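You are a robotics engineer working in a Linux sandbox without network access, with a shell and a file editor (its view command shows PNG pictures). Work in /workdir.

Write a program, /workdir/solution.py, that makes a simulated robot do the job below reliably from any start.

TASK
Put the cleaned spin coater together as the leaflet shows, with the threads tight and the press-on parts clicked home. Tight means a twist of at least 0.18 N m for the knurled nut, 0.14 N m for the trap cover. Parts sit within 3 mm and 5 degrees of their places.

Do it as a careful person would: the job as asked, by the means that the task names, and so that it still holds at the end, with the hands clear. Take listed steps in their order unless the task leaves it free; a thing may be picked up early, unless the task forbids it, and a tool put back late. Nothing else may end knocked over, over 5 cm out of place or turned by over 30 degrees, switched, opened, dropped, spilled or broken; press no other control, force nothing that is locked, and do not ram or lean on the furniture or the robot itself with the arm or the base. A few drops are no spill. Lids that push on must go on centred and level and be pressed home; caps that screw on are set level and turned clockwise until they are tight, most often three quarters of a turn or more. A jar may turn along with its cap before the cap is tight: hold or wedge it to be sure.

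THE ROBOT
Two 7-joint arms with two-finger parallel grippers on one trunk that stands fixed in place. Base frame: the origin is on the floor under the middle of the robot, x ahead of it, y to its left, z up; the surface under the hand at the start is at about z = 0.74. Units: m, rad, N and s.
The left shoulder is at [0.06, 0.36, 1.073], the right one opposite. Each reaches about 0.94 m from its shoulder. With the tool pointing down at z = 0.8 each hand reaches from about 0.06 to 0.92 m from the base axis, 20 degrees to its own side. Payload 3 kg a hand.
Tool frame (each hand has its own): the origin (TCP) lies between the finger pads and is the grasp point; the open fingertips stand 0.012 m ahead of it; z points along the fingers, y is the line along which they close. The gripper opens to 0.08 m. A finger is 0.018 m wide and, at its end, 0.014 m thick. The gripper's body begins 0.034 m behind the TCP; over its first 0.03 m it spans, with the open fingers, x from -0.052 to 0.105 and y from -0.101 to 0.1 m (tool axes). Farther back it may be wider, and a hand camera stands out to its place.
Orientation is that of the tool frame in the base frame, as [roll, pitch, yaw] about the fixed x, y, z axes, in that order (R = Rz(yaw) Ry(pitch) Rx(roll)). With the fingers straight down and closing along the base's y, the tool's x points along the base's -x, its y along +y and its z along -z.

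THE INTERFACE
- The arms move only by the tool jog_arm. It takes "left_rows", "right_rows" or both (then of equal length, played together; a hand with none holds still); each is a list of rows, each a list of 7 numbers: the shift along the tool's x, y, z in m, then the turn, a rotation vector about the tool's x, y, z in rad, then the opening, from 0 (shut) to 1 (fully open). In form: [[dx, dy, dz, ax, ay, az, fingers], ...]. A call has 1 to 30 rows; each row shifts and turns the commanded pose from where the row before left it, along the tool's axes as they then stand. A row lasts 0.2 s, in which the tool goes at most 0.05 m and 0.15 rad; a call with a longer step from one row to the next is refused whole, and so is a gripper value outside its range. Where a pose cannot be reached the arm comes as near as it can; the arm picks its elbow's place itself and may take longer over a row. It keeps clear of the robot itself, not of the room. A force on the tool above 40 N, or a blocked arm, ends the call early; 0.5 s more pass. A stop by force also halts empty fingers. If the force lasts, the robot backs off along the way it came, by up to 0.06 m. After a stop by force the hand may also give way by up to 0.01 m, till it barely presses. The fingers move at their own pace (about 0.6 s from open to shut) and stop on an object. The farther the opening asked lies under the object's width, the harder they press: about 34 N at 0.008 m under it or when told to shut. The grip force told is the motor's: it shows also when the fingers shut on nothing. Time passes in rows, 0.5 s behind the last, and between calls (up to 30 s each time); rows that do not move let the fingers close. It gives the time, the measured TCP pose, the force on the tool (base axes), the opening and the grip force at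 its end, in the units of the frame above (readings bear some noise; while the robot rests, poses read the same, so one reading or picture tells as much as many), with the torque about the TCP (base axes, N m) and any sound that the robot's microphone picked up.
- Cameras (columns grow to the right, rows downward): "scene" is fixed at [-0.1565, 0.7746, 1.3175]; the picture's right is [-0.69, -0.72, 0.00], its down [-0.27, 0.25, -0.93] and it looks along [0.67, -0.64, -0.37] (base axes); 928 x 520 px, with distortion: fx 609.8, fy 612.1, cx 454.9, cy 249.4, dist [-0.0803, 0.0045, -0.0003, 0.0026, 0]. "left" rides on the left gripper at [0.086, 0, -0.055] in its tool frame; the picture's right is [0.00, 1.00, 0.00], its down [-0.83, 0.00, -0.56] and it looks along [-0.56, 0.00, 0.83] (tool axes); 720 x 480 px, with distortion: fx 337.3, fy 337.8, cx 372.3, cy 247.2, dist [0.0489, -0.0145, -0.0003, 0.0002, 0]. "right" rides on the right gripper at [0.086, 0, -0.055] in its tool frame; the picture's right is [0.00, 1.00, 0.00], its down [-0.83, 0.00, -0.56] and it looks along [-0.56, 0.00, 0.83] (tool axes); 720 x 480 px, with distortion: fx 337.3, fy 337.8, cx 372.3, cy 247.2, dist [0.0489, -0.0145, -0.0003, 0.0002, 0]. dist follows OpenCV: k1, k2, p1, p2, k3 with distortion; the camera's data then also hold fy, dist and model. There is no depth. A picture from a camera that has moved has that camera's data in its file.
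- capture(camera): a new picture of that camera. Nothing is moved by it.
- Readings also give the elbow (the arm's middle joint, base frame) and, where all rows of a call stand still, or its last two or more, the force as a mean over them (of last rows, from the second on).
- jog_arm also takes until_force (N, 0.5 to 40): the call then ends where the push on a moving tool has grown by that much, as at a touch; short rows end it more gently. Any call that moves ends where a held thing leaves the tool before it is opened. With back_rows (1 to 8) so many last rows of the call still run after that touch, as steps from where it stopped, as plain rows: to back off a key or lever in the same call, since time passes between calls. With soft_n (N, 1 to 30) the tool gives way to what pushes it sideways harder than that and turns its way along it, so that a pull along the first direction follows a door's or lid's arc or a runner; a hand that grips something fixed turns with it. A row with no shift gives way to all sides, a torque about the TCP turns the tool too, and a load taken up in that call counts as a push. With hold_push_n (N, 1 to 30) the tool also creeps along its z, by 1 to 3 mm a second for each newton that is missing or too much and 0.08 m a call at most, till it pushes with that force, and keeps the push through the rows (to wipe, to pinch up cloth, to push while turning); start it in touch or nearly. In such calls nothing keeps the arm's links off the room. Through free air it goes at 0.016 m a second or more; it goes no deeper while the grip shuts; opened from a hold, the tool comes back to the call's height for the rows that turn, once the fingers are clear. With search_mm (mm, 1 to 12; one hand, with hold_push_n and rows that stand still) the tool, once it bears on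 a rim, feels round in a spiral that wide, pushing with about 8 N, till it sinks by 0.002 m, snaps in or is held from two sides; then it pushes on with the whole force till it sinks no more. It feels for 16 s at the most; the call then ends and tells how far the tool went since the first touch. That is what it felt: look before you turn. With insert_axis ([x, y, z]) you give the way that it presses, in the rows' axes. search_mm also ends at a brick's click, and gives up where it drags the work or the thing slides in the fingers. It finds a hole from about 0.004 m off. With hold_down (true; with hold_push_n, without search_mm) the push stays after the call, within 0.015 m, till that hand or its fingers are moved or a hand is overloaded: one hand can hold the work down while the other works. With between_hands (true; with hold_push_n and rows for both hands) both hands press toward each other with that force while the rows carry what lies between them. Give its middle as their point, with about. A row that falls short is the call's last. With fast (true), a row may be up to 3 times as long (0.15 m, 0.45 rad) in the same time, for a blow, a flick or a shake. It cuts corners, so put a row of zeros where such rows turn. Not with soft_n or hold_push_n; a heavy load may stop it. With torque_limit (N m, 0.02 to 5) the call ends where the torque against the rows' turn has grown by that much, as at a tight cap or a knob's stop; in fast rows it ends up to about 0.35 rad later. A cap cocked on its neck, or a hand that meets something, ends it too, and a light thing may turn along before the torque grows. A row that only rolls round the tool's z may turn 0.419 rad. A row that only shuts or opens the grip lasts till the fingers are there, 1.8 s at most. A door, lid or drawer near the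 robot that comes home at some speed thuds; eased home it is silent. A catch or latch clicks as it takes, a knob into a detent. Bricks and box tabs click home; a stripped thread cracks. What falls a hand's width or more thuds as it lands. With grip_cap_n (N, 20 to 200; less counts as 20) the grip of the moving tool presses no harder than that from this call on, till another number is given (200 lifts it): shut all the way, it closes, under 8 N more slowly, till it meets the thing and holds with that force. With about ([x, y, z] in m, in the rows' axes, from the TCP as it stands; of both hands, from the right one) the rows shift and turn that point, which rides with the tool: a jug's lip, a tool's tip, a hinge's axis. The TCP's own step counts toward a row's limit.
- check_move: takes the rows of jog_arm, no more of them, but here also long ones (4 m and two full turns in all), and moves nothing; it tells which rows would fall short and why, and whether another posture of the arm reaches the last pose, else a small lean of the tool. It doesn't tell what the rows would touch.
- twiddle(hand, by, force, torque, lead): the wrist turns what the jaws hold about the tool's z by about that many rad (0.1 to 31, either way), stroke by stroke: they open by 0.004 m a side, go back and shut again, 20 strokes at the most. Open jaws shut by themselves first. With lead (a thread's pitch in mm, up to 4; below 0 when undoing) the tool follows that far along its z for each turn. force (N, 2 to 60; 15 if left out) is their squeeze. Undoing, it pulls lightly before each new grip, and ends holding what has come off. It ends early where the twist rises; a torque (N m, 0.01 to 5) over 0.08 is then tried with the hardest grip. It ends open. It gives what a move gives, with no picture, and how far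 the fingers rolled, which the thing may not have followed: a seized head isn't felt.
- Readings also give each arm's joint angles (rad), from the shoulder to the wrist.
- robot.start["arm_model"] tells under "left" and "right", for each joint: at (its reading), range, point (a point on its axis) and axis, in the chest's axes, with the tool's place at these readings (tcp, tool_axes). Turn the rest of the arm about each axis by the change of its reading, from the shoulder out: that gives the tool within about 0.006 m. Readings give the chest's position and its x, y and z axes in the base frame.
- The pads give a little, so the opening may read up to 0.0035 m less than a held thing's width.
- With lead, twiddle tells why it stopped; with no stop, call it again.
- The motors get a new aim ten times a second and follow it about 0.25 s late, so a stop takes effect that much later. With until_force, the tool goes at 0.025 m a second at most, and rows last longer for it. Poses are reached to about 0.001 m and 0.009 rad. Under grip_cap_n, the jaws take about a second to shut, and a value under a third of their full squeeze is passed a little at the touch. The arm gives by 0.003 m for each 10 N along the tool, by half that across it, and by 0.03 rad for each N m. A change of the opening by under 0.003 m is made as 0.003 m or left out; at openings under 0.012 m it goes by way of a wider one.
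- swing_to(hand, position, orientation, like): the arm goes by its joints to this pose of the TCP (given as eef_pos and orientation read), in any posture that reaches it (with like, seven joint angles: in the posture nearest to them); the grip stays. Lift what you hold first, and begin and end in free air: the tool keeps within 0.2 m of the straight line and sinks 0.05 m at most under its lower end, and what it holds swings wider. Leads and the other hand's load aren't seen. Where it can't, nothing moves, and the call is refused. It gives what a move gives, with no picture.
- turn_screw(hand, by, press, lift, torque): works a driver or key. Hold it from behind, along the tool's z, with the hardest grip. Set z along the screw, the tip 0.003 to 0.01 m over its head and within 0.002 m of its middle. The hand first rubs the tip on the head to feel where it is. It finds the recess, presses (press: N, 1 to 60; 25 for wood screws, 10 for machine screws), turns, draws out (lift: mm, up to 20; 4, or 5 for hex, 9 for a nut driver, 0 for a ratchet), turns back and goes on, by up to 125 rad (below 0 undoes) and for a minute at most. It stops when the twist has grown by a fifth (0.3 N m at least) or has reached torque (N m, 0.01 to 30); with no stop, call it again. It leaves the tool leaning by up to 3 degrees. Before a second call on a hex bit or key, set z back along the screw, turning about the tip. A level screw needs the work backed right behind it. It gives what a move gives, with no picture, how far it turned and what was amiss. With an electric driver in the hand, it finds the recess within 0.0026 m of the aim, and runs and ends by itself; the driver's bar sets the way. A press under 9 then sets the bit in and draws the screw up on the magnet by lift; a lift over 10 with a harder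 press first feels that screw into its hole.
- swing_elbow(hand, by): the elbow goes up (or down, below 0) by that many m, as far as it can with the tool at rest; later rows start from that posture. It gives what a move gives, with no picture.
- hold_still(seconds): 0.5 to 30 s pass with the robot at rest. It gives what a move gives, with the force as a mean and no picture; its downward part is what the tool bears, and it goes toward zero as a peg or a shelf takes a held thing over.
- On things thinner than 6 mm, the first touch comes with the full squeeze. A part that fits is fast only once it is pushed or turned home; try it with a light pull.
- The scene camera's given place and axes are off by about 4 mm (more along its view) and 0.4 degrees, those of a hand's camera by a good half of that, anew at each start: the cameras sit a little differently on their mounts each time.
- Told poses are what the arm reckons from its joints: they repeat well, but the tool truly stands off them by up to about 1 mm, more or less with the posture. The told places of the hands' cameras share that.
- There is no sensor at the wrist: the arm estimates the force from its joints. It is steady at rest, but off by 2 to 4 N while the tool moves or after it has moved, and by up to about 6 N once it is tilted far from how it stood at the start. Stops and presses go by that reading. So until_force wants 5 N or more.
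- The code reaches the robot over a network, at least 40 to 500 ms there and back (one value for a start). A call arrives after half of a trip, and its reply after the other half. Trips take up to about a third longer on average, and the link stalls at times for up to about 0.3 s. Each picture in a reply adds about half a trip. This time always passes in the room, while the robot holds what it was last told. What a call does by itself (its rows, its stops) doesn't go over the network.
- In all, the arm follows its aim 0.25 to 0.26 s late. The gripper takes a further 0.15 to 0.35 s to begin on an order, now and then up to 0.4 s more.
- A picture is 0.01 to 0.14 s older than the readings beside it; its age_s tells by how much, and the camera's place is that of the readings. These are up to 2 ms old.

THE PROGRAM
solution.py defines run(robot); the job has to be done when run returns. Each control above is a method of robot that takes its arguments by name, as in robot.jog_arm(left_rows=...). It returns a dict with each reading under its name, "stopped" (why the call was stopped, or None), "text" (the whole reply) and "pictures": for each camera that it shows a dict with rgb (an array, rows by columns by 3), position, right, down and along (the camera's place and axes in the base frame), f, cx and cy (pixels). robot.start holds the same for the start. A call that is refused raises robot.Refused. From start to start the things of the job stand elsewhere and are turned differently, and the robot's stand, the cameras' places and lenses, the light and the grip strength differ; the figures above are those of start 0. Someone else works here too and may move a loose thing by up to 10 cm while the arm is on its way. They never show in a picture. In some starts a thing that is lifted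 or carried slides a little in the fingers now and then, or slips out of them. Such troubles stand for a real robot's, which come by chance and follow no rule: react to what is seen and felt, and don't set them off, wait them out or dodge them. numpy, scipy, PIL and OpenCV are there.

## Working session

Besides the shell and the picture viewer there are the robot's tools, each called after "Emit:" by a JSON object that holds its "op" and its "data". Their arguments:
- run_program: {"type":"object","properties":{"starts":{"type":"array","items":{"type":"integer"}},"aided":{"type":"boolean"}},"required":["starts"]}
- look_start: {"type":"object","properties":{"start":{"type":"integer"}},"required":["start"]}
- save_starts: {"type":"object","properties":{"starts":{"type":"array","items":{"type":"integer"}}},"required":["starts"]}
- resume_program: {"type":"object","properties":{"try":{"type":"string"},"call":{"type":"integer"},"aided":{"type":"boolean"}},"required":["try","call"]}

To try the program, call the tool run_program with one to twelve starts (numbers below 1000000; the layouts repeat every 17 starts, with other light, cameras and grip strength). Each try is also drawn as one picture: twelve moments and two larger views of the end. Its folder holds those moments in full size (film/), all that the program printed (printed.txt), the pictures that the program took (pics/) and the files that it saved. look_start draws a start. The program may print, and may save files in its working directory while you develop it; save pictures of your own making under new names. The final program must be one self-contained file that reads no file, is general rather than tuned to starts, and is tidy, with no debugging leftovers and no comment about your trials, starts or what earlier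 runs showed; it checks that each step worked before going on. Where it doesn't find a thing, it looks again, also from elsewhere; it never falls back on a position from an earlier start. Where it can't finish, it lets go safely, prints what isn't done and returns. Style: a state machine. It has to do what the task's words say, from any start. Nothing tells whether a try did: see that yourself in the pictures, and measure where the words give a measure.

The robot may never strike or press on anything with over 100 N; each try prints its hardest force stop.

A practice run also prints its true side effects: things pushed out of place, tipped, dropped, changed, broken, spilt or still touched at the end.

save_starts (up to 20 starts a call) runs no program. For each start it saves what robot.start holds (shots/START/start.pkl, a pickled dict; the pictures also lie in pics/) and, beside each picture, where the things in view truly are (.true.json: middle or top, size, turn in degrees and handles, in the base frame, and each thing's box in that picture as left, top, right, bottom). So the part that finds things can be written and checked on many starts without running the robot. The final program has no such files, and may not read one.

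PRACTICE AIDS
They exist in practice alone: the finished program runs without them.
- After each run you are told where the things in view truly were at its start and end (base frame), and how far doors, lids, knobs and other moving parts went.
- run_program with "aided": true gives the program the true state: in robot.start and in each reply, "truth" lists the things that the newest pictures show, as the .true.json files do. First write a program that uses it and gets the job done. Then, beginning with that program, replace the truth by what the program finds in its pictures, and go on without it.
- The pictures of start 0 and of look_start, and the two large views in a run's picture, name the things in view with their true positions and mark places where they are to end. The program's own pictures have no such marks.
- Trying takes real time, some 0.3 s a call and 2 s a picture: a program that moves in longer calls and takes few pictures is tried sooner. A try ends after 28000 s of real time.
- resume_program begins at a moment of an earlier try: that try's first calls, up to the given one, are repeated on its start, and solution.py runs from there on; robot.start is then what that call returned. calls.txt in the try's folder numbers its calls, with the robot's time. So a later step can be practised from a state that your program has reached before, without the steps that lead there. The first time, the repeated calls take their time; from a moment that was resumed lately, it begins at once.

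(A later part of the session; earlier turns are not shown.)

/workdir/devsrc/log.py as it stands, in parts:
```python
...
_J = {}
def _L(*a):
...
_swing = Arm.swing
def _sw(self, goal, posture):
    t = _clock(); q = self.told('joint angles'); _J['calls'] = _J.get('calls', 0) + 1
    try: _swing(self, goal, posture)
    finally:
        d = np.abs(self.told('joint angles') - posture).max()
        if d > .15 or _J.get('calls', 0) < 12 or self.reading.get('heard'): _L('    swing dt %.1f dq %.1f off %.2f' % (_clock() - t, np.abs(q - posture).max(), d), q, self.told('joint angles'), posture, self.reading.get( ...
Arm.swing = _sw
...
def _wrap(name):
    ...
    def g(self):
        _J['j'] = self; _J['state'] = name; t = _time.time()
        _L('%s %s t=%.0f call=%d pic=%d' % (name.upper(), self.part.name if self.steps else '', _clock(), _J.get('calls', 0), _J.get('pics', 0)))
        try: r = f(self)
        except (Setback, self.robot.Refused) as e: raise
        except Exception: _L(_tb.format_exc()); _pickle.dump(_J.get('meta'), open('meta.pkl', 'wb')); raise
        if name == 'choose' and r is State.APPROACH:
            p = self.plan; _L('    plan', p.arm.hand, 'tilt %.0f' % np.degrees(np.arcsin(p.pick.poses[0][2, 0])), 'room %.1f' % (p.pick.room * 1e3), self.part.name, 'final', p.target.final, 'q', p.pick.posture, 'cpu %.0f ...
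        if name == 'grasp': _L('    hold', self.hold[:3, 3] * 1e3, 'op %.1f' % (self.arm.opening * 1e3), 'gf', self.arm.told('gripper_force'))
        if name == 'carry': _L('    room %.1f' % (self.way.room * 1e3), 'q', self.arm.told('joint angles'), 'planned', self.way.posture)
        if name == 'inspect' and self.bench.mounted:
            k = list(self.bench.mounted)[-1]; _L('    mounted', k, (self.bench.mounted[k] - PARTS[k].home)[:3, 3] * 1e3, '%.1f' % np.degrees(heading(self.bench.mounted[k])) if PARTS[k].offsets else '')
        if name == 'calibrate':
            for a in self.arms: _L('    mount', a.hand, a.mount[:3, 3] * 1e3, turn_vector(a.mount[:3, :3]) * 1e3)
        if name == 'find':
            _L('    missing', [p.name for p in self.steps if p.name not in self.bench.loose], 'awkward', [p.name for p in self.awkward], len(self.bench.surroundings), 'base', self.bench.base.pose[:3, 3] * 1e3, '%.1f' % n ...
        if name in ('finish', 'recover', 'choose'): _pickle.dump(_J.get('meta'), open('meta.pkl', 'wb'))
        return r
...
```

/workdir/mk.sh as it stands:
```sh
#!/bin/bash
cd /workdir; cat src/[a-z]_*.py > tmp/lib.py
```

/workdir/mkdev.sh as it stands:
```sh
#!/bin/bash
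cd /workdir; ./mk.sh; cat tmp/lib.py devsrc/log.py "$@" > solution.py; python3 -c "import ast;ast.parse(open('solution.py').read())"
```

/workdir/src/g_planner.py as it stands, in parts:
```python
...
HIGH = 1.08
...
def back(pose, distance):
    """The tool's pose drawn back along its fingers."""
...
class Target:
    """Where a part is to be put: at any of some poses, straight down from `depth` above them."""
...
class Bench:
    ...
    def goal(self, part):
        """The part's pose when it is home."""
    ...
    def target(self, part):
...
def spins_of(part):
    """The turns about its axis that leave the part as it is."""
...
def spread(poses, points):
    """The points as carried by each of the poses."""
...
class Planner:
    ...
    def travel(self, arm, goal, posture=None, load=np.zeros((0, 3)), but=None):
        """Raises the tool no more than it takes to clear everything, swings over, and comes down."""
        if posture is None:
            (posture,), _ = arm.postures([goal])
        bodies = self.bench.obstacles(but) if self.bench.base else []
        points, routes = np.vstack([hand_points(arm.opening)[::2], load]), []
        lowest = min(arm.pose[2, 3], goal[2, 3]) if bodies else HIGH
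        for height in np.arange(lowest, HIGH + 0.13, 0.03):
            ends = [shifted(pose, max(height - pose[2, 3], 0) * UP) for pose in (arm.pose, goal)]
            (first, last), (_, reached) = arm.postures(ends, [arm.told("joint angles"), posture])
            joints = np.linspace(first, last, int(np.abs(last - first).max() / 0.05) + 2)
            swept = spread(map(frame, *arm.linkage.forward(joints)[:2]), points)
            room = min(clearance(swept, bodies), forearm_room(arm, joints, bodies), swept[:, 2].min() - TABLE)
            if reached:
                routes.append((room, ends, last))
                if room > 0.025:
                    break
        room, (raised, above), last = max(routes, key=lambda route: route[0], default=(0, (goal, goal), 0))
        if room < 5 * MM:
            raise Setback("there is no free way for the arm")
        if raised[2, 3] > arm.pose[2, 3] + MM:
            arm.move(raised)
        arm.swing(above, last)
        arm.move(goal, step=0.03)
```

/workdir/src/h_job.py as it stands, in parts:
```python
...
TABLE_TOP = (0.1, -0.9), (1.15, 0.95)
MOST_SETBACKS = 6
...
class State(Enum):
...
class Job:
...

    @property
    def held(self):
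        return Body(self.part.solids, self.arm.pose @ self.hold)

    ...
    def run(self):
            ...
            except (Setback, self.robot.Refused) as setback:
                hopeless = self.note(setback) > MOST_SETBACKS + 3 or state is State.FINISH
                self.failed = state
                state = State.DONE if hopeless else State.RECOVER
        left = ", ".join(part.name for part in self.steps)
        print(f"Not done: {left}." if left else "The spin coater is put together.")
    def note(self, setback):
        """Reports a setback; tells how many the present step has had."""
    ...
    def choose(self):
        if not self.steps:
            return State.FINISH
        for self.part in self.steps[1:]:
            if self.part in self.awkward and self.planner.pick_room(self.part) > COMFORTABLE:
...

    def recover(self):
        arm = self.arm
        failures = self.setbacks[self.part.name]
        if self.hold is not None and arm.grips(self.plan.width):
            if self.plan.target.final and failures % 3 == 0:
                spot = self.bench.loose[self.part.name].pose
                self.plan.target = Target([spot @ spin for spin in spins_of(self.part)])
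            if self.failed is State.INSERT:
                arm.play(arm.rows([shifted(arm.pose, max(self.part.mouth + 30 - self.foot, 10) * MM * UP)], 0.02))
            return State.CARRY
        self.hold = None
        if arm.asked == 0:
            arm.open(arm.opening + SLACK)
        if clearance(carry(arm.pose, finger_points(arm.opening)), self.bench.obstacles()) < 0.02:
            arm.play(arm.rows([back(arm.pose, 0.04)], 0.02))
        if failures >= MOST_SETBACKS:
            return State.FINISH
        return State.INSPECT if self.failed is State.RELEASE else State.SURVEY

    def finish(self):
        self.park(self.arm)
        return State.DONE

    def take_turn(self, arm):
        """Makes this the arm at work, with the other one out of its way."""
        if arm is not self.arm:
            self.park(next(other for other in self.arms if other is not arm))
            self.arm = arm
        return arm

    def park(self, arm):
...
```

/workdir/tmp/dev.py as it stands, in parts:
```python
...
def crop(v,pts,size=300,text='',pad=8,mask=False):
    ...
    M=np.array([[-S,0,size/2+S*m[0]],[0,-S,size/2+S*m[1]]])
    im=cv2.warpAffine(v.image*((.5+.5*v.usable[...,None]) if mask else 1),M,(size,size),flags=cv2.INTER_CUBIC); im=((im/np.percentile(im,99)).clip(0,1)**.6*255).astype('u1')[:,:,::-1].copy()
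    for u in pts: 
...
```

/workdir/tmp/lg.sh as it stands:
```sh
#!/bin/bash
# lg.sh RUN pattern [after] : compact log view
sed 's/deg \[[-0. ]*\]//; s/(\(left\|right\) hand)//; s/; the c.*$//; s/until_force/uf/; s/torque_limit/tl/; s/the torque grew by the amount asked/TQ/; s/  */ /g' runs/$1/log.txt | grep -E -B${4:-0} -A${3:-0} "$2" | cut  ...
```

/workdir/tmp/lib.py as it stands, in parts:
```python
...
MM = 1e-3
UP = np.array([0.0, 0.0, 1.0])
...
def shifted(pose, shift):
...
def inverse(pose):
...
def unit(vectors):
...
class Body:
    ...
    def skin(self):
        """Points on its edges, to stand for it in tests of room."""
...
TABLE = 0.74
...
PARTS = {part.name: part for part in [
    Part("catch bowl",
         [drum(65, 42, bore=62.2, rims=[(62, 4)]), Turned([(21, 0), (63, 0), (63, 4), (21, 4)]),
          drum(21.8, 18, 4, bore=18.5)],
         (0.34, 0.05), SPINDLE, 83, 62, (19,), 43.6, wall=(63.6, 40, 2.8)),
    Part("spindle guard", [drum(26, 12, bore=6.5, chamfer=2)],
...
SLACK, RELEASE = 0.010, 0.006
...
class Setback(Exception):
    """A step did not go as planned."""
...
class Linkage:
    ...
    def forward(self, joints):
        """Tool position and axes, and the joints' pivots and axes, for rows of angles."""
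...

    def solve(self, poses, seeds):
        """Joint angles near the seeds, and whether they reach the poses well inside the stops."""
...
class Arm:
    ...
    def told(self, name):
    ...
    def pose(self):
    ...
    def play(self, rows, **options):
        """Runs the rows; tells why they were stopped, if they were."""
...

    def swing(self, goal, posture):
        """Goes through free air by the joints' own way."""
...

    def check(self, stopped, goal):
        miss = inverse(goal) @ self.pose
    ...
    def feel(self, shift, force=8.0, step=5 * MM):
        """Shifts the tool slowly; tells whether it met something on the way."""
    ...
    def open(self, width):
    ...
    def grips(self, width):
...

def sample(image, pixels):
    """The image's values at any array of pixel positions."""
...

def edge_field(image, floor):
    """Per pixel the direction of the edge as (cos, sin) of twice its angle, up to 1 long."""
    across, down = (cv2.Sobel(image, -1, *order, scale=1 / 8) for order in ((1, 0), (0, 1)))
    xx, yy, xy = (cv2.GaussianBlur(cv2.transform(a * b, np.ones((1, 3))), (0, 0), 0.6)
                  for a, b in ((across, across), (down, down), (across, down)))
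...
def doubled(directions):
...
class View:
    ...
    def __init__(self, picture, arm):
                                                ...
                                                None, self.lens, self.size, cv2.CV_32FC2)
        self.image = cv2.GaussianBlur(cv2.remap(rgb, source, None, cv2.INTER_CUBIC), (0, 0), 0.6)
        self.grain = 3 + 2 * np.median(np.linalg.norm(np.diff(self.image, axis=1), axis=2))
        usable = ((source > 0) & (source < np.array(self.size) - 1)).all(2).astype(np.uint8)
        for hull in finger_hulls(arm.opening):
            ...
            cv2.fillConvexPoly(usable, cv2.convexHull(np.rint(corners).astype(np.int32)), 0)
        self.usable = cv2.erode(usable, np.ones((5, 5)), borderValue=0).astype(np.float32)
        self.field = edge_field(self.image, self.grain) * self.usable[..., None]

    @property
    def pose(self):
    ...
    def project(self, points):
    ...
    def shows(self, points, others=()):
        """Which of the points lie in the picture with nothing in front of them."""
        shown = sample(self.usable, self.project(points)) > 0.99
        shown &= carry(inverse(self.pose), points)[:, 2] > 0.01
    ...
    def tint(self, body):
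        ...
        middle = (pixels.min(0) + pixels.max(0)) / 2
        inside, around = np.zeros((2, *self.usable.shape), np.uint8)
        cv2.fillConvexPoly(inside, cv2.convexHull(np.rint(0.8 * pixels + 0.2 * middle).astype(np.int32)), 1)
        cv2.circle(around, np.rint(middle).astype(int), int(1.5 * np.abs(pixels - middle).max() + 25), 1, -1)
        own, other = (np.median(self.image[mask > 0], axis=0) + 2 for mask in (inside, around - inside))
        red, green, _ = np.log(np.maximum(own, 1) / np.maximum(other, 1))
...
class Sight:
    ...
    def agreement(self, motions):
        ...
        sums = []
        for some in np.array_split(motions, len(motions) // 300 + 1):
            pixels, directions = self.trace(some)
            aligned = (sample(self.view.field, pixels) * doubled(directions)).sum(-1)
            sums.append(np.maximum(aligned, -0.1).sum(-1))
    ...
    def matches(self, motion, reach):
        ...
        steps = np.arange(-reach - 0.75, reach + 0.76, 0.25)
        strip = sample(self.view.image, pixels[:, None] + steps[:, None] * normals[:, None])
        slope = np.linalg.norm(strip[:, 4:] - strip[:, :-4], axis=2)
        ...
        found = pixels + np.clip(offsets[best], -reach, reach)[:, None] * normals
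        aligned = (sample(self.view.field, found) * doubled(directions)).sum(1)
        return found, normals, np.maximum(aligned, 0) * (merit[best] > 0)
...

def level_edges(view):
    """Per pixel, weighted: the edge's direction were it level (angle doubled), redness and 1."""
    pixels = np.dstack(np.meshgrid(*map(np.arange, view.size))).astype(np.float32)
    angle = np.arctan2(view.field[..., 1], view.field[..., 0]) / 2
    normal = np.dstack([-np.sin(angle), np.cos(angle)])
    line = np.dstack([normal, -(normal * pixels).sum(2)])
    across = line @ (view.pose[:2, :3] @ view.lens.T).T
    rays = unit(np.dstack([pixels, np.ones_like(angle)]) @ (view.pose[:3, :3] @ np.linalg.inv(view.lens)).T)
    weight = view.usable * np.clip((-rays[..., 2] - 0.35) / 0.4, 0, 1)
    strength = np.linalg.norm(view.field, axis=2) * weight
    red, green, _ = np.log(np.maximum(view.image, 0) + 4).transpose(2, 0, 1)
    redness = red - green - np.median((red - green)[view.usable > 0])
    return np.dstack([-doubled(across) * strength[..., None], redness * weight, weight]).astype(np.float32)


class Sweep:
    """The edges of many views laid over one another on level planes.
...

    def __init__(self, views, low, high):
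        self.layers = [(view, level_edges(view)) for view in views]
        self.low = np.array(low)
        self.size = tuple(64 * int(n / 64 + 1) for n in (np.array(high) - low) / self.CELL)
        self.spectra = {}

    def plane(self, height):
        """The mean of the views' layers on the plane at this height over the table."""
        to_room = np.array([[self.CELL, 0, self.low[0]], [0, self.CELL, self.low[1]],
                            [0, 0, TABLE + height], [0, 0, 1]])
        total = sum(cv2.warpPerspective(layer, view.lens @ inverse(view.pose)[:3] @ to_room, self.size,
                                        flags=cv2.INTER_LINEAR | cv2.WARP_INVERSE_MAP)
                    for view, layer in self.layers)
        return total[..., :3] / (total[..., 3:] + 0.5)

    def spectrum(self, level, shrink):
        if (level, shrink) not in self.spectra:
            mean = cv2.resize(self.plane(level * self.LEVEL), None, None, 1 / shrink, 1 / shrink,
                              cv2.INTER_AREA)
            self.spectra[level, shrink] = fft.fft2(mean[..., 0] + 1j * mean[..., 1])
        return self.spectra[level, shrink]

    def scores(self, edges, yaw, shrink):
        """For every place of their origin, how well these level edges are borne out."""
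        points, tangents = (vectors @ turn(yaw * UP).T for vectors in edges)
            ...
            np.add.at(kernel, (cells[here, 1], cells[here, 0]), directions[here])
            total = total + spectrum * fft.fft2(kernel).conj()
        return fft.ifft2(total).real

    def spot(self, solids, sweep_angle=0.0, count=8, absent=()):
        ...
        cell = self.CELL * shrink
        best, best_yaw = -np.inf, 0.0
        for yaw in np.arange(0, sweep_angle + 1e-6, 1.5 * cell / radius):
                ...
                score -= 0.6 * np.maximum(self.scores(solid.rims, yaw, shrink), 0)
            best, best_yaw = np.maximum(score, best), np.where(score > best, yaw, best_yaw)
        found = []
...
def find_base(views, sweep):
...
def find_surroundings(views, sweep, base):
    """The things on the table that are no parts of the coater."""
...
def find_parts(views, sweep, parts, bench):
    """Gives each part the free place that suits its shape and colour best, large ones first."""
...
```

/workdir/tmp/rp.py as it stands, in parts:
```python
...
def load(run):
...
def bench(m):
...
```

Emit:
{"op": "run_program", "data": {"starts": [51,52,55,57,60,61,62,63,65,67], "aided": true}}

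```text
start 51: the simulator could not run this start; take another

start 52: the simulator could not run this start; take another

start 55: the simulator could not run this start; take another

start 57: the simulator could not run this start; take another

start 60: the program did not end by itself; ended at 147 s after 99 calls; force stops 0; side effects: none; picture: runs/018_start60/film.png
truly, at the start (base frame, m): coater base middle [0.578, 0.143, 0.842], turned -87.0 degrees; catch bowl middle [0.555, 0.381, 0.761], turned -90.0 degrees; spindle guard middle [0.377, 0.192, 0.746], turned -5.0 degrees; fragment adapter middle [0.688, -0.367, 0.745], turned -125.0 degrees; splash ring middle [0.781, 0.348, 0.759], turned -104.0 degrees; coater lid middle [0.594, 0.547, 0.753], turned -77.0 degrees; post sleeve middle [0.449, -0.076, 0.769], turned -3.0 degrees; dispense arm middle [0.422, 0.325, 0.748], turned 62.0 degrees; syringe filter middle [0.774, -0.287, 0.762], turned -78.0 degrees; bronze element middle [0.376, -0.32, 0.752], turned 34.0 degrees; waste jar middle [0.531, -0.07, 0.765], turned -52.0 degrees; medium chuck middle [0.425, 0.022, 0.751], turned -135.0 degrees; small chuck middle [0.506, -0.352, 0.751], turned -126.0 degrees; large chuck middle [0.481, -0.173, 0.751], turned 30.0 degrees; knurled nut middle [0.626, -0.189, 0.748], turned -175.0 degrees; resist syringe middle [0.669, -0.209, 0.751], turned 87.0 degrees
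truly, at the end (base frame, m): coater base middle [0.578, 0.143, 0.842], turned -87.0 degrees; catch bowl middle [0.555, 0.381, 0.761], turned -90.0 degrees; spindle guard middle [0.377, 0.192, 0.746], turned -5.0 degrees; fragment adapter middle [0.688, -0.367, 0.745], turned -125.0 degrees; splash ring middle [0.781, 0.348, 0.759], turned -104.0 degrees; coater lid middle [0.594, 0.547, 0.753], turned -77.0 degrees; post sleeve middle [0.449, -0.076, 0.769], turned -3.0 degrees; dispense arm middle [0.422, 0.325, 0.748], turned 62.0 degrees; syringe filter middle [0.774, -0.287, 0.762], turned -78.0 degrees; bronze element middle [0.376, -0.32, 0.752], turned 34.0 degrees; waste jar middle [0.531, -0.07, 0.765], turned -52.0 degrees; medium chuck middle [0.425, 0.022, 0.751], turned -135.0 degrees; small chuck middle [0.506, -0.352, 0.751], turned -126.0 degrees; large chuck middle [0.481, -0.173, 0.751], turned 30.0 degrees; knurled nut middle [0.626, -0.189, 0.748], turned -175.0 degrees; resist syringe middle [0.669, -0.209, 0.751], turned 87.0 degrees

start 61: the simulator could not run this start; take another

start 62: the simulator could not run this start; take another

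start 63: the simulator could not run this start; take another

start 65: the program ran to its end; ended at 1191 s after 687 calls; force stops 0; side effects: sc syringe is still touched; picture: runs/018_start65/film.png
truly, at the start (base frame, m): coater base middle [0.597, 0.141, 0.842], turned -89.0 degrees; catch bowl middle [0.361, 0.459, 0.761], turned -132.0 degrees; spindle guard middle [0.492, -0.348, 0.746], turned -30.0 degrees; fragment adapter middle [0.786, 0.173, 0.745], turned -177.0 degrees; splash ring middle [0.665, 0.385, 0.759], turned -75.0 degrees; coater lid middle [0.346, 0.238, 0.753], turned -72.0 degrees; post sleeve middle [0.488, -0.198, 0.769], turned 42.0 degrees; dispense arm middle [0.731, 0.573, 0.748], turned -74.0 degrees; syringe filter middle [0.787, 0.094, 0.762], turned 111.0 degrees; bronze element middle [0.538, -0.137, 0.752], turned -6.0 degrees; waste jar middle [0.594, -0.164, 0.765], turned 36.0 degrees; medium chuck middle [0.594, -0.088, 0.751], turned 126.0 degrees; small chuck middle [0.683, -0.216, 0.751], turned 19.0 degrees; large chuck middle [0.451, 0.04, 0.751], turned 86.0 degrees; knurled nut middle [0.471, -0.045, 0.748], turned -87.0 degrees; resist syringe middle [0.732, -0.28, 0.751], turned 153.0 degrees
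truly, at the end (base frame, m): coater base middle [0.597, 0.141, 0.842], turned -89.0 degrees; catch bowl middle [0.596, 0.199, 0.824], turned -131.0 degrees; fragment adapter middle [0.596, 0.199, 0.857], turned -175.0 degrees; splash ring middle [0.596, 0.2, 0.857], turned -52.0 degrees; coater lid middle [0.596, 0.2, 0.884], turned -50.0 degrees; post sleeve middle [0.598, 0.094, 0.882], turned 63.0 degrees; dispense arm middle [0.598, 0.146, 0.919], turned -89.0 degrees; syringe filter middle [0.597, 0.199, 0.923], turned 62.0 degrees; waste jar middle [0.588, 0.03, 0.828], turned 44.0 degrees; medium chuck middle [0.66, 0.095, 0.814], turned 28.0 degrees; small chuck middle [0.538, 0.093, 0.814], turned -159.0 degrees; knurled nut middle [0.598, 0.094, 0.935], turned -76.0 degrees; resist syringe middle [0.737, -0.28, 0.811], turned 63.0 degrees; syringe head middle [0.634, -0.345, 0.751], turned -133.0 degrees; trap cover middle [0.658, 0.032, 0.824], turned 131.0 degrees; vent cap middle [0.588, 0.03, 0.853], turned 159.0 degrees
resist syringe: it found no way there; nothing moved
resist syringe: it found no way there; nothing moved
resist syringe: it found no way there; nothing moved
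resist syringe: it found no way there; nothing moved
resist syringe: it found no way there; nothing moved
resist syringe: it found no way there; nothing moved
resist syringe: it found no way there; nothing moved
resist syringe: it found no way there; nothing moved
resist syringe: it found no way there; nothing moved
resist syringe: it found no way there; nothing moved
Not done: resist syringe, syringe head.

start 67: the program did not end by itself; ended at 141 s after 98 calls; force stops 0; side effects: none; picture: runs/018_start67/film.png
truly, at the start (base frame, m): coater base middle [0.43, 0.042, 0.842], turned 15.0 degrees; catch bowl middle [0.479, 0.322, 0.761], turned 87.0 degrees; spindle guard middle [0.54, -0.138, 0.746], turned 29.0 degrees; fragment adapter middle [0.667, -0.164, 0.745], turned -100.0 degrees; splash ring middle [0.888, 0.172, 0.759], turned 104.0 degrees; coater lid middle [0.666, 0.438, 0.753], turned -56.0 degrees; post sleeve middle [0.693, -0.437, 0.769], turned 103.0 degrees; dispense arm middle [0.523, 0.486, 0.748], turned -97.0 degrees; syringe filter middle [0.763, 0.13, 0.762], turned -43.0 degrees; bronze element middle [0.438, -0.165, 0.752], turned 58.0 degrees; waste jar middle [0.343, -0.129, 0.765], turned 123.0 degrees; medium chuck middle [0.675, -0.278, 0.751], turned -76.0 degrees; small chuck middle [0.708, 0.024, 0.751], turned 16.0 degrees; large chuck middle [0.567, -0.355, 0.751], turned 4.0 degrees; knurled nut middle [0.408, -0.334, 0.748], turned -57.0 degrees; resist syringe middle [0.748, -0.04, 0.751], turned -40.0 degrees
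truly, at the end (base frame, m): coater base middle [0.43, 0.042, 0.842], turned 15.0 degrees; catch bowl middle [0.479, 0.322, 0.761], turned 87.0 degrees; spindle guard middle [0.54, -0.138, 0.746], turned 29.0 degrees; fragment adapter middle [0.667, -0.164, 0.745], turned -100.0 degrees; splash ring middle [0.888, 0.172, 0.759], turned 104.0 degrees; coater lid middle [0.666, 0.438, 0.753], turned -56.0 degrees; post sleeve middle [0.693, -0.437, 0.769], turned 103.0 degrees; dispense arm middle [0.523, 0.486, 0.748], turned -97.0 degrees; syringe filter middle [0.763, 0.13, 0.762], turned -43.0 degrees; bronze element middle [0.438, -0.165, 0.752], turned 58.0 degrees; waste jar middle [0.343, -0.129, 0.765], turned 123.0 degrees; medium chuck middle [0.675, -0.278, 0.751], turned -76.0 degrees; small chuck middle [0.708, 0.024, 0.751], turned 16.0 degrees; large chuck middle [0.567, -0.355, 0.751], turned 4.0 degrees; knurled nut middle [0.408, -0.334, 0.748], turned -57.0 degrees; resist syringe middle [0.748, -0.04, 0.751], turned -40.0 degrees
```

```bash
cd /workdir; free -m; cat /sys/fs/cgroup/memory.max /sys/fs/cgroup/memory.peak /sys/fs/cgroup/memory.events 2>/dev/null | tr '\n' ' '; echo; df -h /workdir /tmp | tail -2; du -sh runs; ls runs | grep 018; for s in 60 67; do tail -2 runs/018_start$s/log.txt | cut -c1-150; cat runs/018_start$s/printed.txt | tail -3; done; ps aux --sort=-rss | head -4 | cut -c1-150; W=200 tmp/lg.sh 018_start65 'CARRY resist' 2 4 | head -12
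```

```text
               total        used        free      shared  buff/cache   available
Mem:            3987         281        3800          13          60        3706
Swap:              0           0           0

/dev/vda        252G  2.6G   79G   4% /
/dev/vda        252G  2.6G   79G   4% /
1.1G	runs
018_start51
018_start52
018_start55
018_start57
018_start60
018_start61
018_start62
018_start63
018_start65
018_start67
    mount right [0.8 1.7 1.4] [-7.3  0.5 -0.6]
FIND catch bowl t=146 call=99 pic=28
    mount right [-2.4  2.2 -5.5] [-1.4 -2.5  0.1]
FIND catch bowl t=141 call=98 pic=28
USER       PID %CPU %MEM    VSZ   RSS TTY      STAT START   TIME COMMAND
root         1  0.3  0.3  65356 13416 ?        S<Ll 00:35   1:59 /process_api --firecracker-init --addr 0.0.0.0:2024 --max-ws-buffer-size 32768 --bloc
agent    16190  0.0  0.1   7112  4200 ?        R    11:13   0:00 ps aux --sort=-rss
 play {'uf': 8.0} 6 F [-0.2 0.8 -0.4] Mz 0.10 op 32.2 
 fit refit d [ 0.1 -0.1 0.1] sup 0.58 n 647
 fit refit d [-0.8 0.8 0. ] sup 0.51 n 184
 hold [-46.1 -0.5 3.3] op 20.5 gf 28.1
CARRY resist syringe t=1108 call=623 pic=121
 swing dt 0.0 dq 3.6 off 3.61 [ 0.1 0.7 0.1 1.7 -0.1 0.7 -2.5] [ 0.1 0.7 0.1 1.7 -0.1 0.7 -2.5] [0.2 1. 0.3 1.1 1.2 1.8 1.1] 
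 !!NOTE resist syringe carry it found no way there; nothing moved
RECOVER resist syringe t=1108 call=624 pic=121
CARRY resist syringe t=1108 call=624 pic=121
 swing dt 0.0 dq 3.6 off 3.61 [ 0.1 0.7 0.1 1.7 -0.1 0.7 -2.5] [ 0.1 0.7 0.1 1.7 -0.1 0.7 -2.5] [0.2 1. 0.3 1.1 1.2 1.8 1.1] 
 !!NOTE resist syringe carry it found no way there; nothing moved
RECOVER resist syringe t=1108 call=625 pic=121
```

```bash
cd /workdir && (dmesg 2>/dev/null | grep -i "killed process" | tail -2 | cut -c1-200); W=200 tmp/lg.sh 018_start65 'swing dt 0.0' | cut -c1-140 | uniq -c;  W=200 tmp/lg.sh 018_start65 'swing dt [1-9].* off (0.[3-9]|[1-9])|MOVE ERR|hold_push|mounted (dis|syr)|torque grew' | cut -c1-150 | head -20; grep -c "torque grew" runs/018_start65/log.txt;  W=200 tmp/lg.sh 018_start65 'TQ' 0 1 | cut -c1-90
```

```text
      1  swing dt 0.0 dq 3.6 off 3.61 [ 0.1 0.7 0.1 1.7 -0.1 0.7 -2.5] [ 0.1 0.7 0.1 1.7 -0.1 0.7 -2.5] [0.2 1. 0.3 1.1 1.2 1.8 1.1] 
      1 --
      1  swing dt 0.0 dq 3.6 off 3.61 [ 0.1 0.7 0.1 1.7 -0.1 0.7 -2.5] [ 0.1 0.7 0.1 1.7 -0.1 0.7 -2.5] [0.2 1. 0.3 1.1 1.2 1.8 1.1] 
      1 --
      1  swing dt 0.0 dq 3.6 off 3.61 [ 0.1 0.7 0.1 1.7 -0.1 0.7 -2.5] [ 0.1 0.7 0.1 1.7 -0.1 0.7 -2.5] [0.2 1. 0.3 1.1 1.2 1.8 1.1] 
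      1 --
      1  swing dt 0.0 dq 3.6 off 3.61 [ 0.1 0.8 0. 1.6 -0. 0.8 -2.5] [ 0.1 0.8 0. 1.6 -0. 0.8 -2.5] [0.2 1. 0.3 1.1 1.2 1.8 1.1] 
      1 --
      1  swing dt 0.0 dq 3.6 off 3.61 [ 0.1 0.8 0. 1.6 -0. 0.8 -2.5] [ 0.1 0.8 0. 1.6 -0. 0.8 -2.5] [0.2 1. 0.3 1.1 1.2 1.8 1.1] 
      1 --
      1  swing dt 0.0 dq 3.6 off 3.61 [ 0.1 0.8 0. 1.6 -0. 0.8 -2.5] [ 0.1 0.8 0. 1.6 -0. 0.8 -2.5] [0.2 1. 0.3 1.1 1.2 1.8 1.1] 
      1 --
      1  swing dt 0.0 dq 3.6 off 3.61 [ 0.1 0.8 0. 1.6 -0.1 0.8 -2.5] [ 0.1 0.8 0. 1.6 -0.1 0.8 -2.5] [0.2 1. 0.3 1.1 1.2 1.8 1.1] 
      1 --
      1  swing dt 0.0 dq 3.6 off 3.61 [ 0.1 0.8 0. 1.6 -0.1 0.8 -2.5] [ 0.1 0.8 0. 1.6 -0.1 0.8 -2.5] [0.2 1. 0.3 1.1 1.2 1.8 1.1] 
      1 --
      1  swing dt 0.0 dq 3.6 off 3.61 [ 0.1 0.8 0. 1.6 -0.1 0.8 -2.5] [ 0.1 0.8 0. 1.6 -0.1 0.8 -2.5] [0.2 1. 0.3 1.1 1.2 1.8 1.1] 
      1 --
      1  swing dt 0.0 dq 3.6 off 3.62 [ 0.1 0.8 0. 1.6 -0. 0.8 -2.5] [ 0.1 0.8 0. 1.6 -0. 0.8 -2.5] [0.2 1. 0.3 1.1 1.2 1.8 1.1] 
 play {'hold_push_n': 10, 'search_mm': 4} 10 foot 62.9 off [ 0.4 -0.4] F [-1.1 1.6 0.7] Mz 0.10 op 14.0 row 10 : it sank and bears again, or is held f
--
 mounted dispense arm [ 0.3 -0. 0.1] 0.3
--
 mounted syringe filter [ 1.5 0.9 -0.5] 
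--
 mounted syringe filter [ 1.5 0.9 -0.5] 
--
 mounted syringe filter [ 1.5 0.9 -0.5] 
--
 mounted syringe filter [ 1.5 0.9 -0.5] 
4
 play {'tl': 0.4} 30 F [-1.7 -3.5 0.8] Mz 0.35 op 36.1 2.0
 play {'tl': 0.4} 16 F [ 1.4 0.5 -0.3] Mz 0.07 op 35.4 row 12 : TQ
 play {'tl': 0.4} 12 F [-0.2 1.6 1.7] Mz 0.02 op 35.9 row 3 : TQ
--
 play {'tl': 0.4} 16 F [0.2 0.7 1.2] Mz 0.10 op 25.7 0.2
 play {'tl': 0.4} 12 F [0.7 0.5 1. ] Mz 0.11 op 25.4 row 10 : TQ
 play {'tl': 0.4} 12 F [2.4 1.4 0.8] Mz 0.06 op 26.4 row 5 : TQ
```

```bash
cd /workdir && cat > tmp/lg.sh <<'EOF'
#!/bin/bash
# lg.sh RUN pattern [after] [before] : compact log view
sed 's/deg \[[-0. ]*\]//; s/(\(left\|right\) hand)//; s/; the c.*$//; s/until_force/uf/; s/torque_limit/tl/; s/the torque grew by the amount asked/TQ/; s/  */ /g' runs/$1/log.txt | grep --no-group-separator -E -B${4:-0} -A${3:-0} "$2" | cut -c1-${W:-170}
EOF
W=150 tmp/lg.sh 018_start65 'plan.*resist|^(INSERT|INSPECT) resist|hold \[-|room.*planned' | tail -17
```

```text
 plan right tilt 0 room 7.0 resist syringe final True q [ 0.1 0.7 -0. 1.7 0. 0.7 -2.5] cpu 0
 hold [-46.1 -0.5 3.3] op 20.5 gf 28.1
 room 7.0 q [ 0.1 0.8 0. 1.7 -0. 0.7 -2.5] planned [ 0.1 0.8 0. 1.6 0. 0.7 -2.6]
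INSERT resist syringe t=1113 call=629 pic=122
INSPECT resist syringe t=1123 call=635 pic=122
 plan right tilt 0 room 7.0 resist syringe final True q [ 0.1 0.7 -0. 1.6 0. 0.8 -2.5] cpu 0
 hold [-46.1 -0.5 2.2] op 20.7 gf 28.4
 room 7.0 q [ 0.1 0.8 0. 1.6 -0. 0.7 -2.5] planned [ 0.1 0.8 -0. 1.6 -0. 0.7 -2.6]
INSERT resist syringe t=1140 call=650 pic=126
INSPECT resist syringe t=1151 call=656 pic=126
 plan right tilt 0 room 7.0 resist syringe final True q [ 0.1 0.7 -0. 1.6 0. 0.8 -2.6] cpu 0
 hold [-46.1 -0. 2.6] op 20.7 gf 28.0
 room 7.0 q [ 0.1 0.8 0. 1.6 -0.1 0.7 -2.5] planned [ 0.1 0.8 -0. 1.6 -0. 0.7 -2.6]
INSERT resist syringe t=1168 call=671 pic=130
INSPECT resist syringe t=1178 call=677 pic=130
 plan right tilt 0 room 7.0 resist syringe final True q [ 0.1 0.8 -0. 1.6 0. 0.8 -2.6] cpu 0
 hold [-45.1 -0.5 2.4] op 20.5 gf 28.1
```

```bash
cd /workdir
cat > tmp/ed.py <<'EOF'
import glob
def F(c): return glob.glob(f'/workdir/src/{c}_*.py')[0] if len(c)==1 else c
def sub(c, old, new, n=1):
    p=F(c); s=open(p).read(); assert s.count(old)==n,(p,old,s.count(old)); open(p,'w').write(s.replace(old,new))
def between(c, a, b, new):
    p=F(c); s=open(p).read(); assert s.count(a)==1,(p,a,s.count(a)); i=s.index(a); j=s.index(b,i) if b else len(s); open(p,'w').write(s[:i]+new+s[j:])
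EOF
cd tmp && python3 - <<'EOF'
from ed import *
between('e','def sample(image','def edge_field','''class Layer:
    """An image of real values, kept as whole numbers to spare memory."""

    def __init__(self, values, kind=np.int16):
        self.step = np.float32(max(np.abs(values).max(), 1e-6) / np.iinfo(kind).max)
        self.steps = np.rint(values / self.step).astype(kind)

    @property
    def values(self):
        return self.steps * self.step

    def at(self, pixels):
        """Its values at any array of pixel positions."""
        flat, depth = np.asarray(pixels, np.float32).reshape(-1, 2), self.steps.shape[2:]
        rows = np.pad(flat, ((0, -len(flat) % 512 + 512), (0, 0))).reshape(-1, 512, 2)
        steps = cv2.remap(self.steps, rows, None, cv2.INTER_LINEAR)
        return steps.reshape(-1, *depth)[:len(flat)].reshape(pixels.shape[:-1] + depth) * self.step


''')
sub('e','cv2.transform(a * b, np.ones((1, 3)))','cv2.transform(a * b, np.ones((1, 3)))')
between('e','        self.image = cv2.GaussianBlur','        usable = ','''        image = cv2.GaussianBlur(cv2.remap(rgb, source, None, cv2.INTER_CUBIC), (0, 0), 0.6)
        self.grain = 3 + 2 * float(np.median(np.linalg.norm(np.diff(image, axis=1), axis=2)))
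''')
between('e','        self.usable = cv2.erode','\n    @property\n    def pose','''        usable = cv2.erode(usable, np.ones((5, 5)), borderValue=0)
        self.image, self.usable = Layer(image), Layer(usable, np.uint8)
        self.field = Layer(edge_field(image, self.grain) * usable[..., None])
''')
sub('e','sample(self.usable, self.project(points))','self.usable.at(self.project(points))')
sub('e','np.zeros((2, *self.usable.shape), np.uint8)','np.zeros((2, *self.size[::-1]), np.uint8)')
sub('e','''        own, other = (np.median(self.image[mask > 0], axis=0) + 2 for mask in (inside, around - inside))''','''        own, other = (np.median(self.image.steps[mask > 0], axis=0) * self.image.step + 2
                      for mask in (inside, around - inside))''')
sub('e','sample(self.view.field, pixels)','self.view.field.at(pixels)')
sub('e','sample(self.view.image, pixels[:, None]','self.view.image.at(pixels[:, None]')
sub('e','sample(self.view.field, found)','self.view.field.at(found)')
sub('e','np.array_split(motions, len(motions) // 300 + 1)','np.array_split(motions, len(motions) * len(self.points) // 60000 + 1)')
between('f','def level_edges','class Sweep','''def level_edges(view):
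    """Per pixel, weighted: the edge's direction were it level (angle doubled), redness and 1."""
    pixels = np.dstack([*np.meshgrid(*map(np.arange, view.size)), np.ones(view.size[::-1])]).astype(np.float32)
    field, usable = view.field.values, view.usable.values
    angle = np.arctan2(field[..., 1], field[..., 0]) / 2
    normal = np.dstack([-np.sin(angle), np.cos(angle)])
    across = cv2.transform(np.dstack([normal, -(normal * pixels[..., :2]).sum(2)]), view.pose[:2, :3] @ view.lens.T)
    rays = unit(cv2.transform(pixels, view.pose[:3, :3] @ np.linalg.inv(view.lens)))
    weight = usable * np.clip((-rays[..., 2] - 0.35) / 0.4, 0, 1)
    strength = np.linalg.norm(field, axis=2) * weight
    red, green, _ = np.log(np.maximum(view.image.values, 0) + 4).transpose(2, 0, 1)
    redness = np.clip(red - green - np.median((red - green)[usable > 0]), -1, 1)
    return Layer(np.dstack([-doubled(across) * strength[..., None], redness * weight, weight]), np.int8)


''')
between('f','    def __init__(self, views, low, high)','    def scores','''    def __init__(self, views, low, high):
        self.layers = [(view, level_edges(view)) for view in views]
        self.low = np.array(low)
        self.size = tuple(64 * int(n / 64 + 1) for n in (np.array(high) - low) / self.CELL)
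        self.levels = {}

    def plane(self, height):
        """The mean of the views' layers on the plane at this height over the table."""
        to_room = np.array([[self.CELL, 0, self.low[0]], [0, self.CELL, self.low[1]],
                            [0, 0, TABLE + height], [0, 0, 1]])
        total = np.zeros((*self.size[::-1], 4), np.float32)
        for view, layer in self.layers:
            total += cv2.warpPerspective(layer.values, view.lens @ inverse(view.pose)[:3] @ to_room, self.size,
                                         flags=cv2.INTER_LINEAR | cv2.WARP_INVERSE_MAP)
        return total[..., :3] / (total[..., 3:] + 0.5)

    def spectrum(self, level, shrink):
        if (level, shrink) not in self.levels:
            mean = cv2.resize(self.plane(level * self.LEVEL), None, None, 1 / shrink, 1 / shrink,
                              cv2.INTER_AREA)
            self.levels[level, shrink] = Layer(mean[..., :2], np.int8)
        return fft.fft2(self.levels[level, shrink].values.view(np.complex64)[..., 0])

''')
sub('f','''            total = total + spectrum * fft.fft2(kernel).conj()
''','''            spectrum *= fft.fft2(kernel, overwrite_x=True).conj()
            total += spectrum
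''')
sub('f','np.where(score > best, yaw, best_yaw)','np.where(score > best, np.float32(yaw), best_yaw)')
sub('f','best, best_yaw = -np.inf, 0.0','best, best_yaw = -np.inf, np.float32(0)')
between('d','    def swing(self','    def check','''    def swing(self, goal, posture, halvings=3):
        """Goes through free air by the joints' own way, in parts if that is refused as a whole."""
        try:
            self.reading = self.robot.swing_to(
                hand=self.hand, position=goal[:3, 3].tolist(), like=posture.tolist(),
                orientation=Rotation.from_matrix(goal[:3, :3]).as_euler("xyz").tolist())
        except self.robot.Refused as refusal:
            if not halvings:
                raise Setback(refusal) from None
            halfway = (self.told("joint angles") + posture) / 2
            self.swing(self.linkage.poses(halfway[None])[0], halfway, halvings - 1)
            self.swing(goal, posture, halvings - 1)
        self.check(self.reading["stopped"], goal)

''')
sub('d','''    def solve(self, poses''','''    def poses(self, joints):
        return list(map(frame, *self.forward(joints)[:2]))

    def solve(self, poses''')
sub('g','spread(map(frame, *arm.linkage.forward(joints)[:2]), points)','spread(arm.linkage.poses(joints), points)')
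L='/workdir/devsrc/log.py'
sub(L,'def _sw(self, goal, posture):','def _sw(self, goal, posture, halvings=3):')
sub(L,'try: _swing(self, goal, posture)','try: _swing(self, goal, posture, halvings)')
sub(L,"if d > .15 or _J.get('calls', 0) < 12 or","if d > .3 or halvings < 3 or")
sub(L,"_L('    swing dt","_L('    swing', halvings, 'dt")
sub(L,"        if name == 'find':\n","        if name == 'find':\n            import resource; _L('    rss', resource.getrusage(0).ru_maxrss // 1024, 'cpu %.0f' % _time.process_time())\n")
sub('/workdir/tmp/dev.py','v.image*((.5+.5*v.usable[...,None]) if mask else 1)','v.image.values')
EOF
cd ..; ./mkdev.sh; cat > tmp/m1.py <<'EOF'
import os,sys,resource; os.chdir('/workdir')
from rp import *
rss=lambda s:print(s,resource.getrusage(0).ru_maxrss//1024,'%.0fs'%time.process_time(),flush=True)
M=load(sys.argv[1]); rss('base'); mt={m['hand']:m['mount'] for m in M[:32]}
vs=[view(m,mt[m['hand']]) for m in M[:18]]; rss('views'); b=bench(M[28]); ref=b.loose; b.loose={}
sw=Sweep(vs,*TABLE_TOP); rss('sweep'); B=find_base(vs,sw); rss('base'); print((B.pose-b.base.pose)[:2,3]*1e3)
sw=None; sw=Sweep(vs,*TABLE_TOP); b.surroundings=find_surroundings(vs,sw,b.base); rss('surr')
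f=find_parts(vs,sw,list(PARTS.values()),b); rss('parts'); print(len(b.surroundings),len(f),np.array([np.linalg.norm(f[k].centre-ref[k].centre)*1e3 for k in f]).round(1))
EOF
python3 tmp/m1.py 018_start65
```

```text
base 89 1s
views 192 2s
sweep 231 3s
base 240 10s
[ 0.1  -0.04]
surr 251 17s
parts 350 38s
3 19 [0.  0.  0.  3.8 0.4 0.3 0.3 3.2 0.6 3.8 0.3 3.8 1.9 0.4 3.2 2.7 3.6 3.7 3.8]
```

```bash
cd /workdir/tmp && python3 - <<'EOF'
from ed import *
between('h','    def recover(self)','    def take_turn','''    def recover(self):
        arm, failures = self.arm, self.setbacks[self.part.name]
        if self.hold is not None and arm.grips(self.plan.width):
            if self.plan.target.final and failures % 3 == 0:
                spot = self.bench.loose[self.part.name].pose
                self.plan.target = Target([spot @ spin for spin in spins_of(self.part)])
            if self.failed is State.INSERT:
                arm.nudge(shifted(arm.pose, max(self.part.mouth + 30 - self.foot, 10) * MM * UP))
            return State.CARRY
        self.let_go()
        if failures >= MOST_SETBACKS:
            return State.FINISH
        return State.INSPECT if self.failed is State.RELEASE else State.SURVEY

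    def finish(self):
        if self.hold is not None:
            self.arm.feel((TABLE - 5 * MM - self.held.skin[:, 2].min()) * UP)
            self.let_go()
        self.park(self.arm)
        return State.DONE

    def let_go(self):
        """Opens the fingers and draws them out from among things."""
        arm, self.hold = self.arm, None
        if arm.asked == 0:
            arm.open(arm.opening + SLACK)
        if arm.pose[2, 3] < HIGH - 0.04:
            arm.nudge(back(arm.pose, 0.04))

''')
between('h','                hopeless = ','        left = ", "','''                hopeless, self.failed = self.note(setback) > MOST_SETBACKS + 2, state
                state = State.DONE if state is State.FINISH else State.FINISH if hopeless else State.RECOVER
''')
sub('h','''        if not self.steps:
            return State.FINISH
''','''        if not self.steps or self.setbacks[self.part.name] >= MOST_SETBACKS and self.part in self.steps:
            return State.FINISH
''')
sub('d','''    def swing(self''','''    def nudge(self, goal):
        """Goes gently toward the goal, as far as that can be done."""
        self.play(self.rows([goal], 0.02), until_force=25)

    def swing(self''')
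EOF
cd ..; ./mkdev.sh
```

```text
(no output)
```

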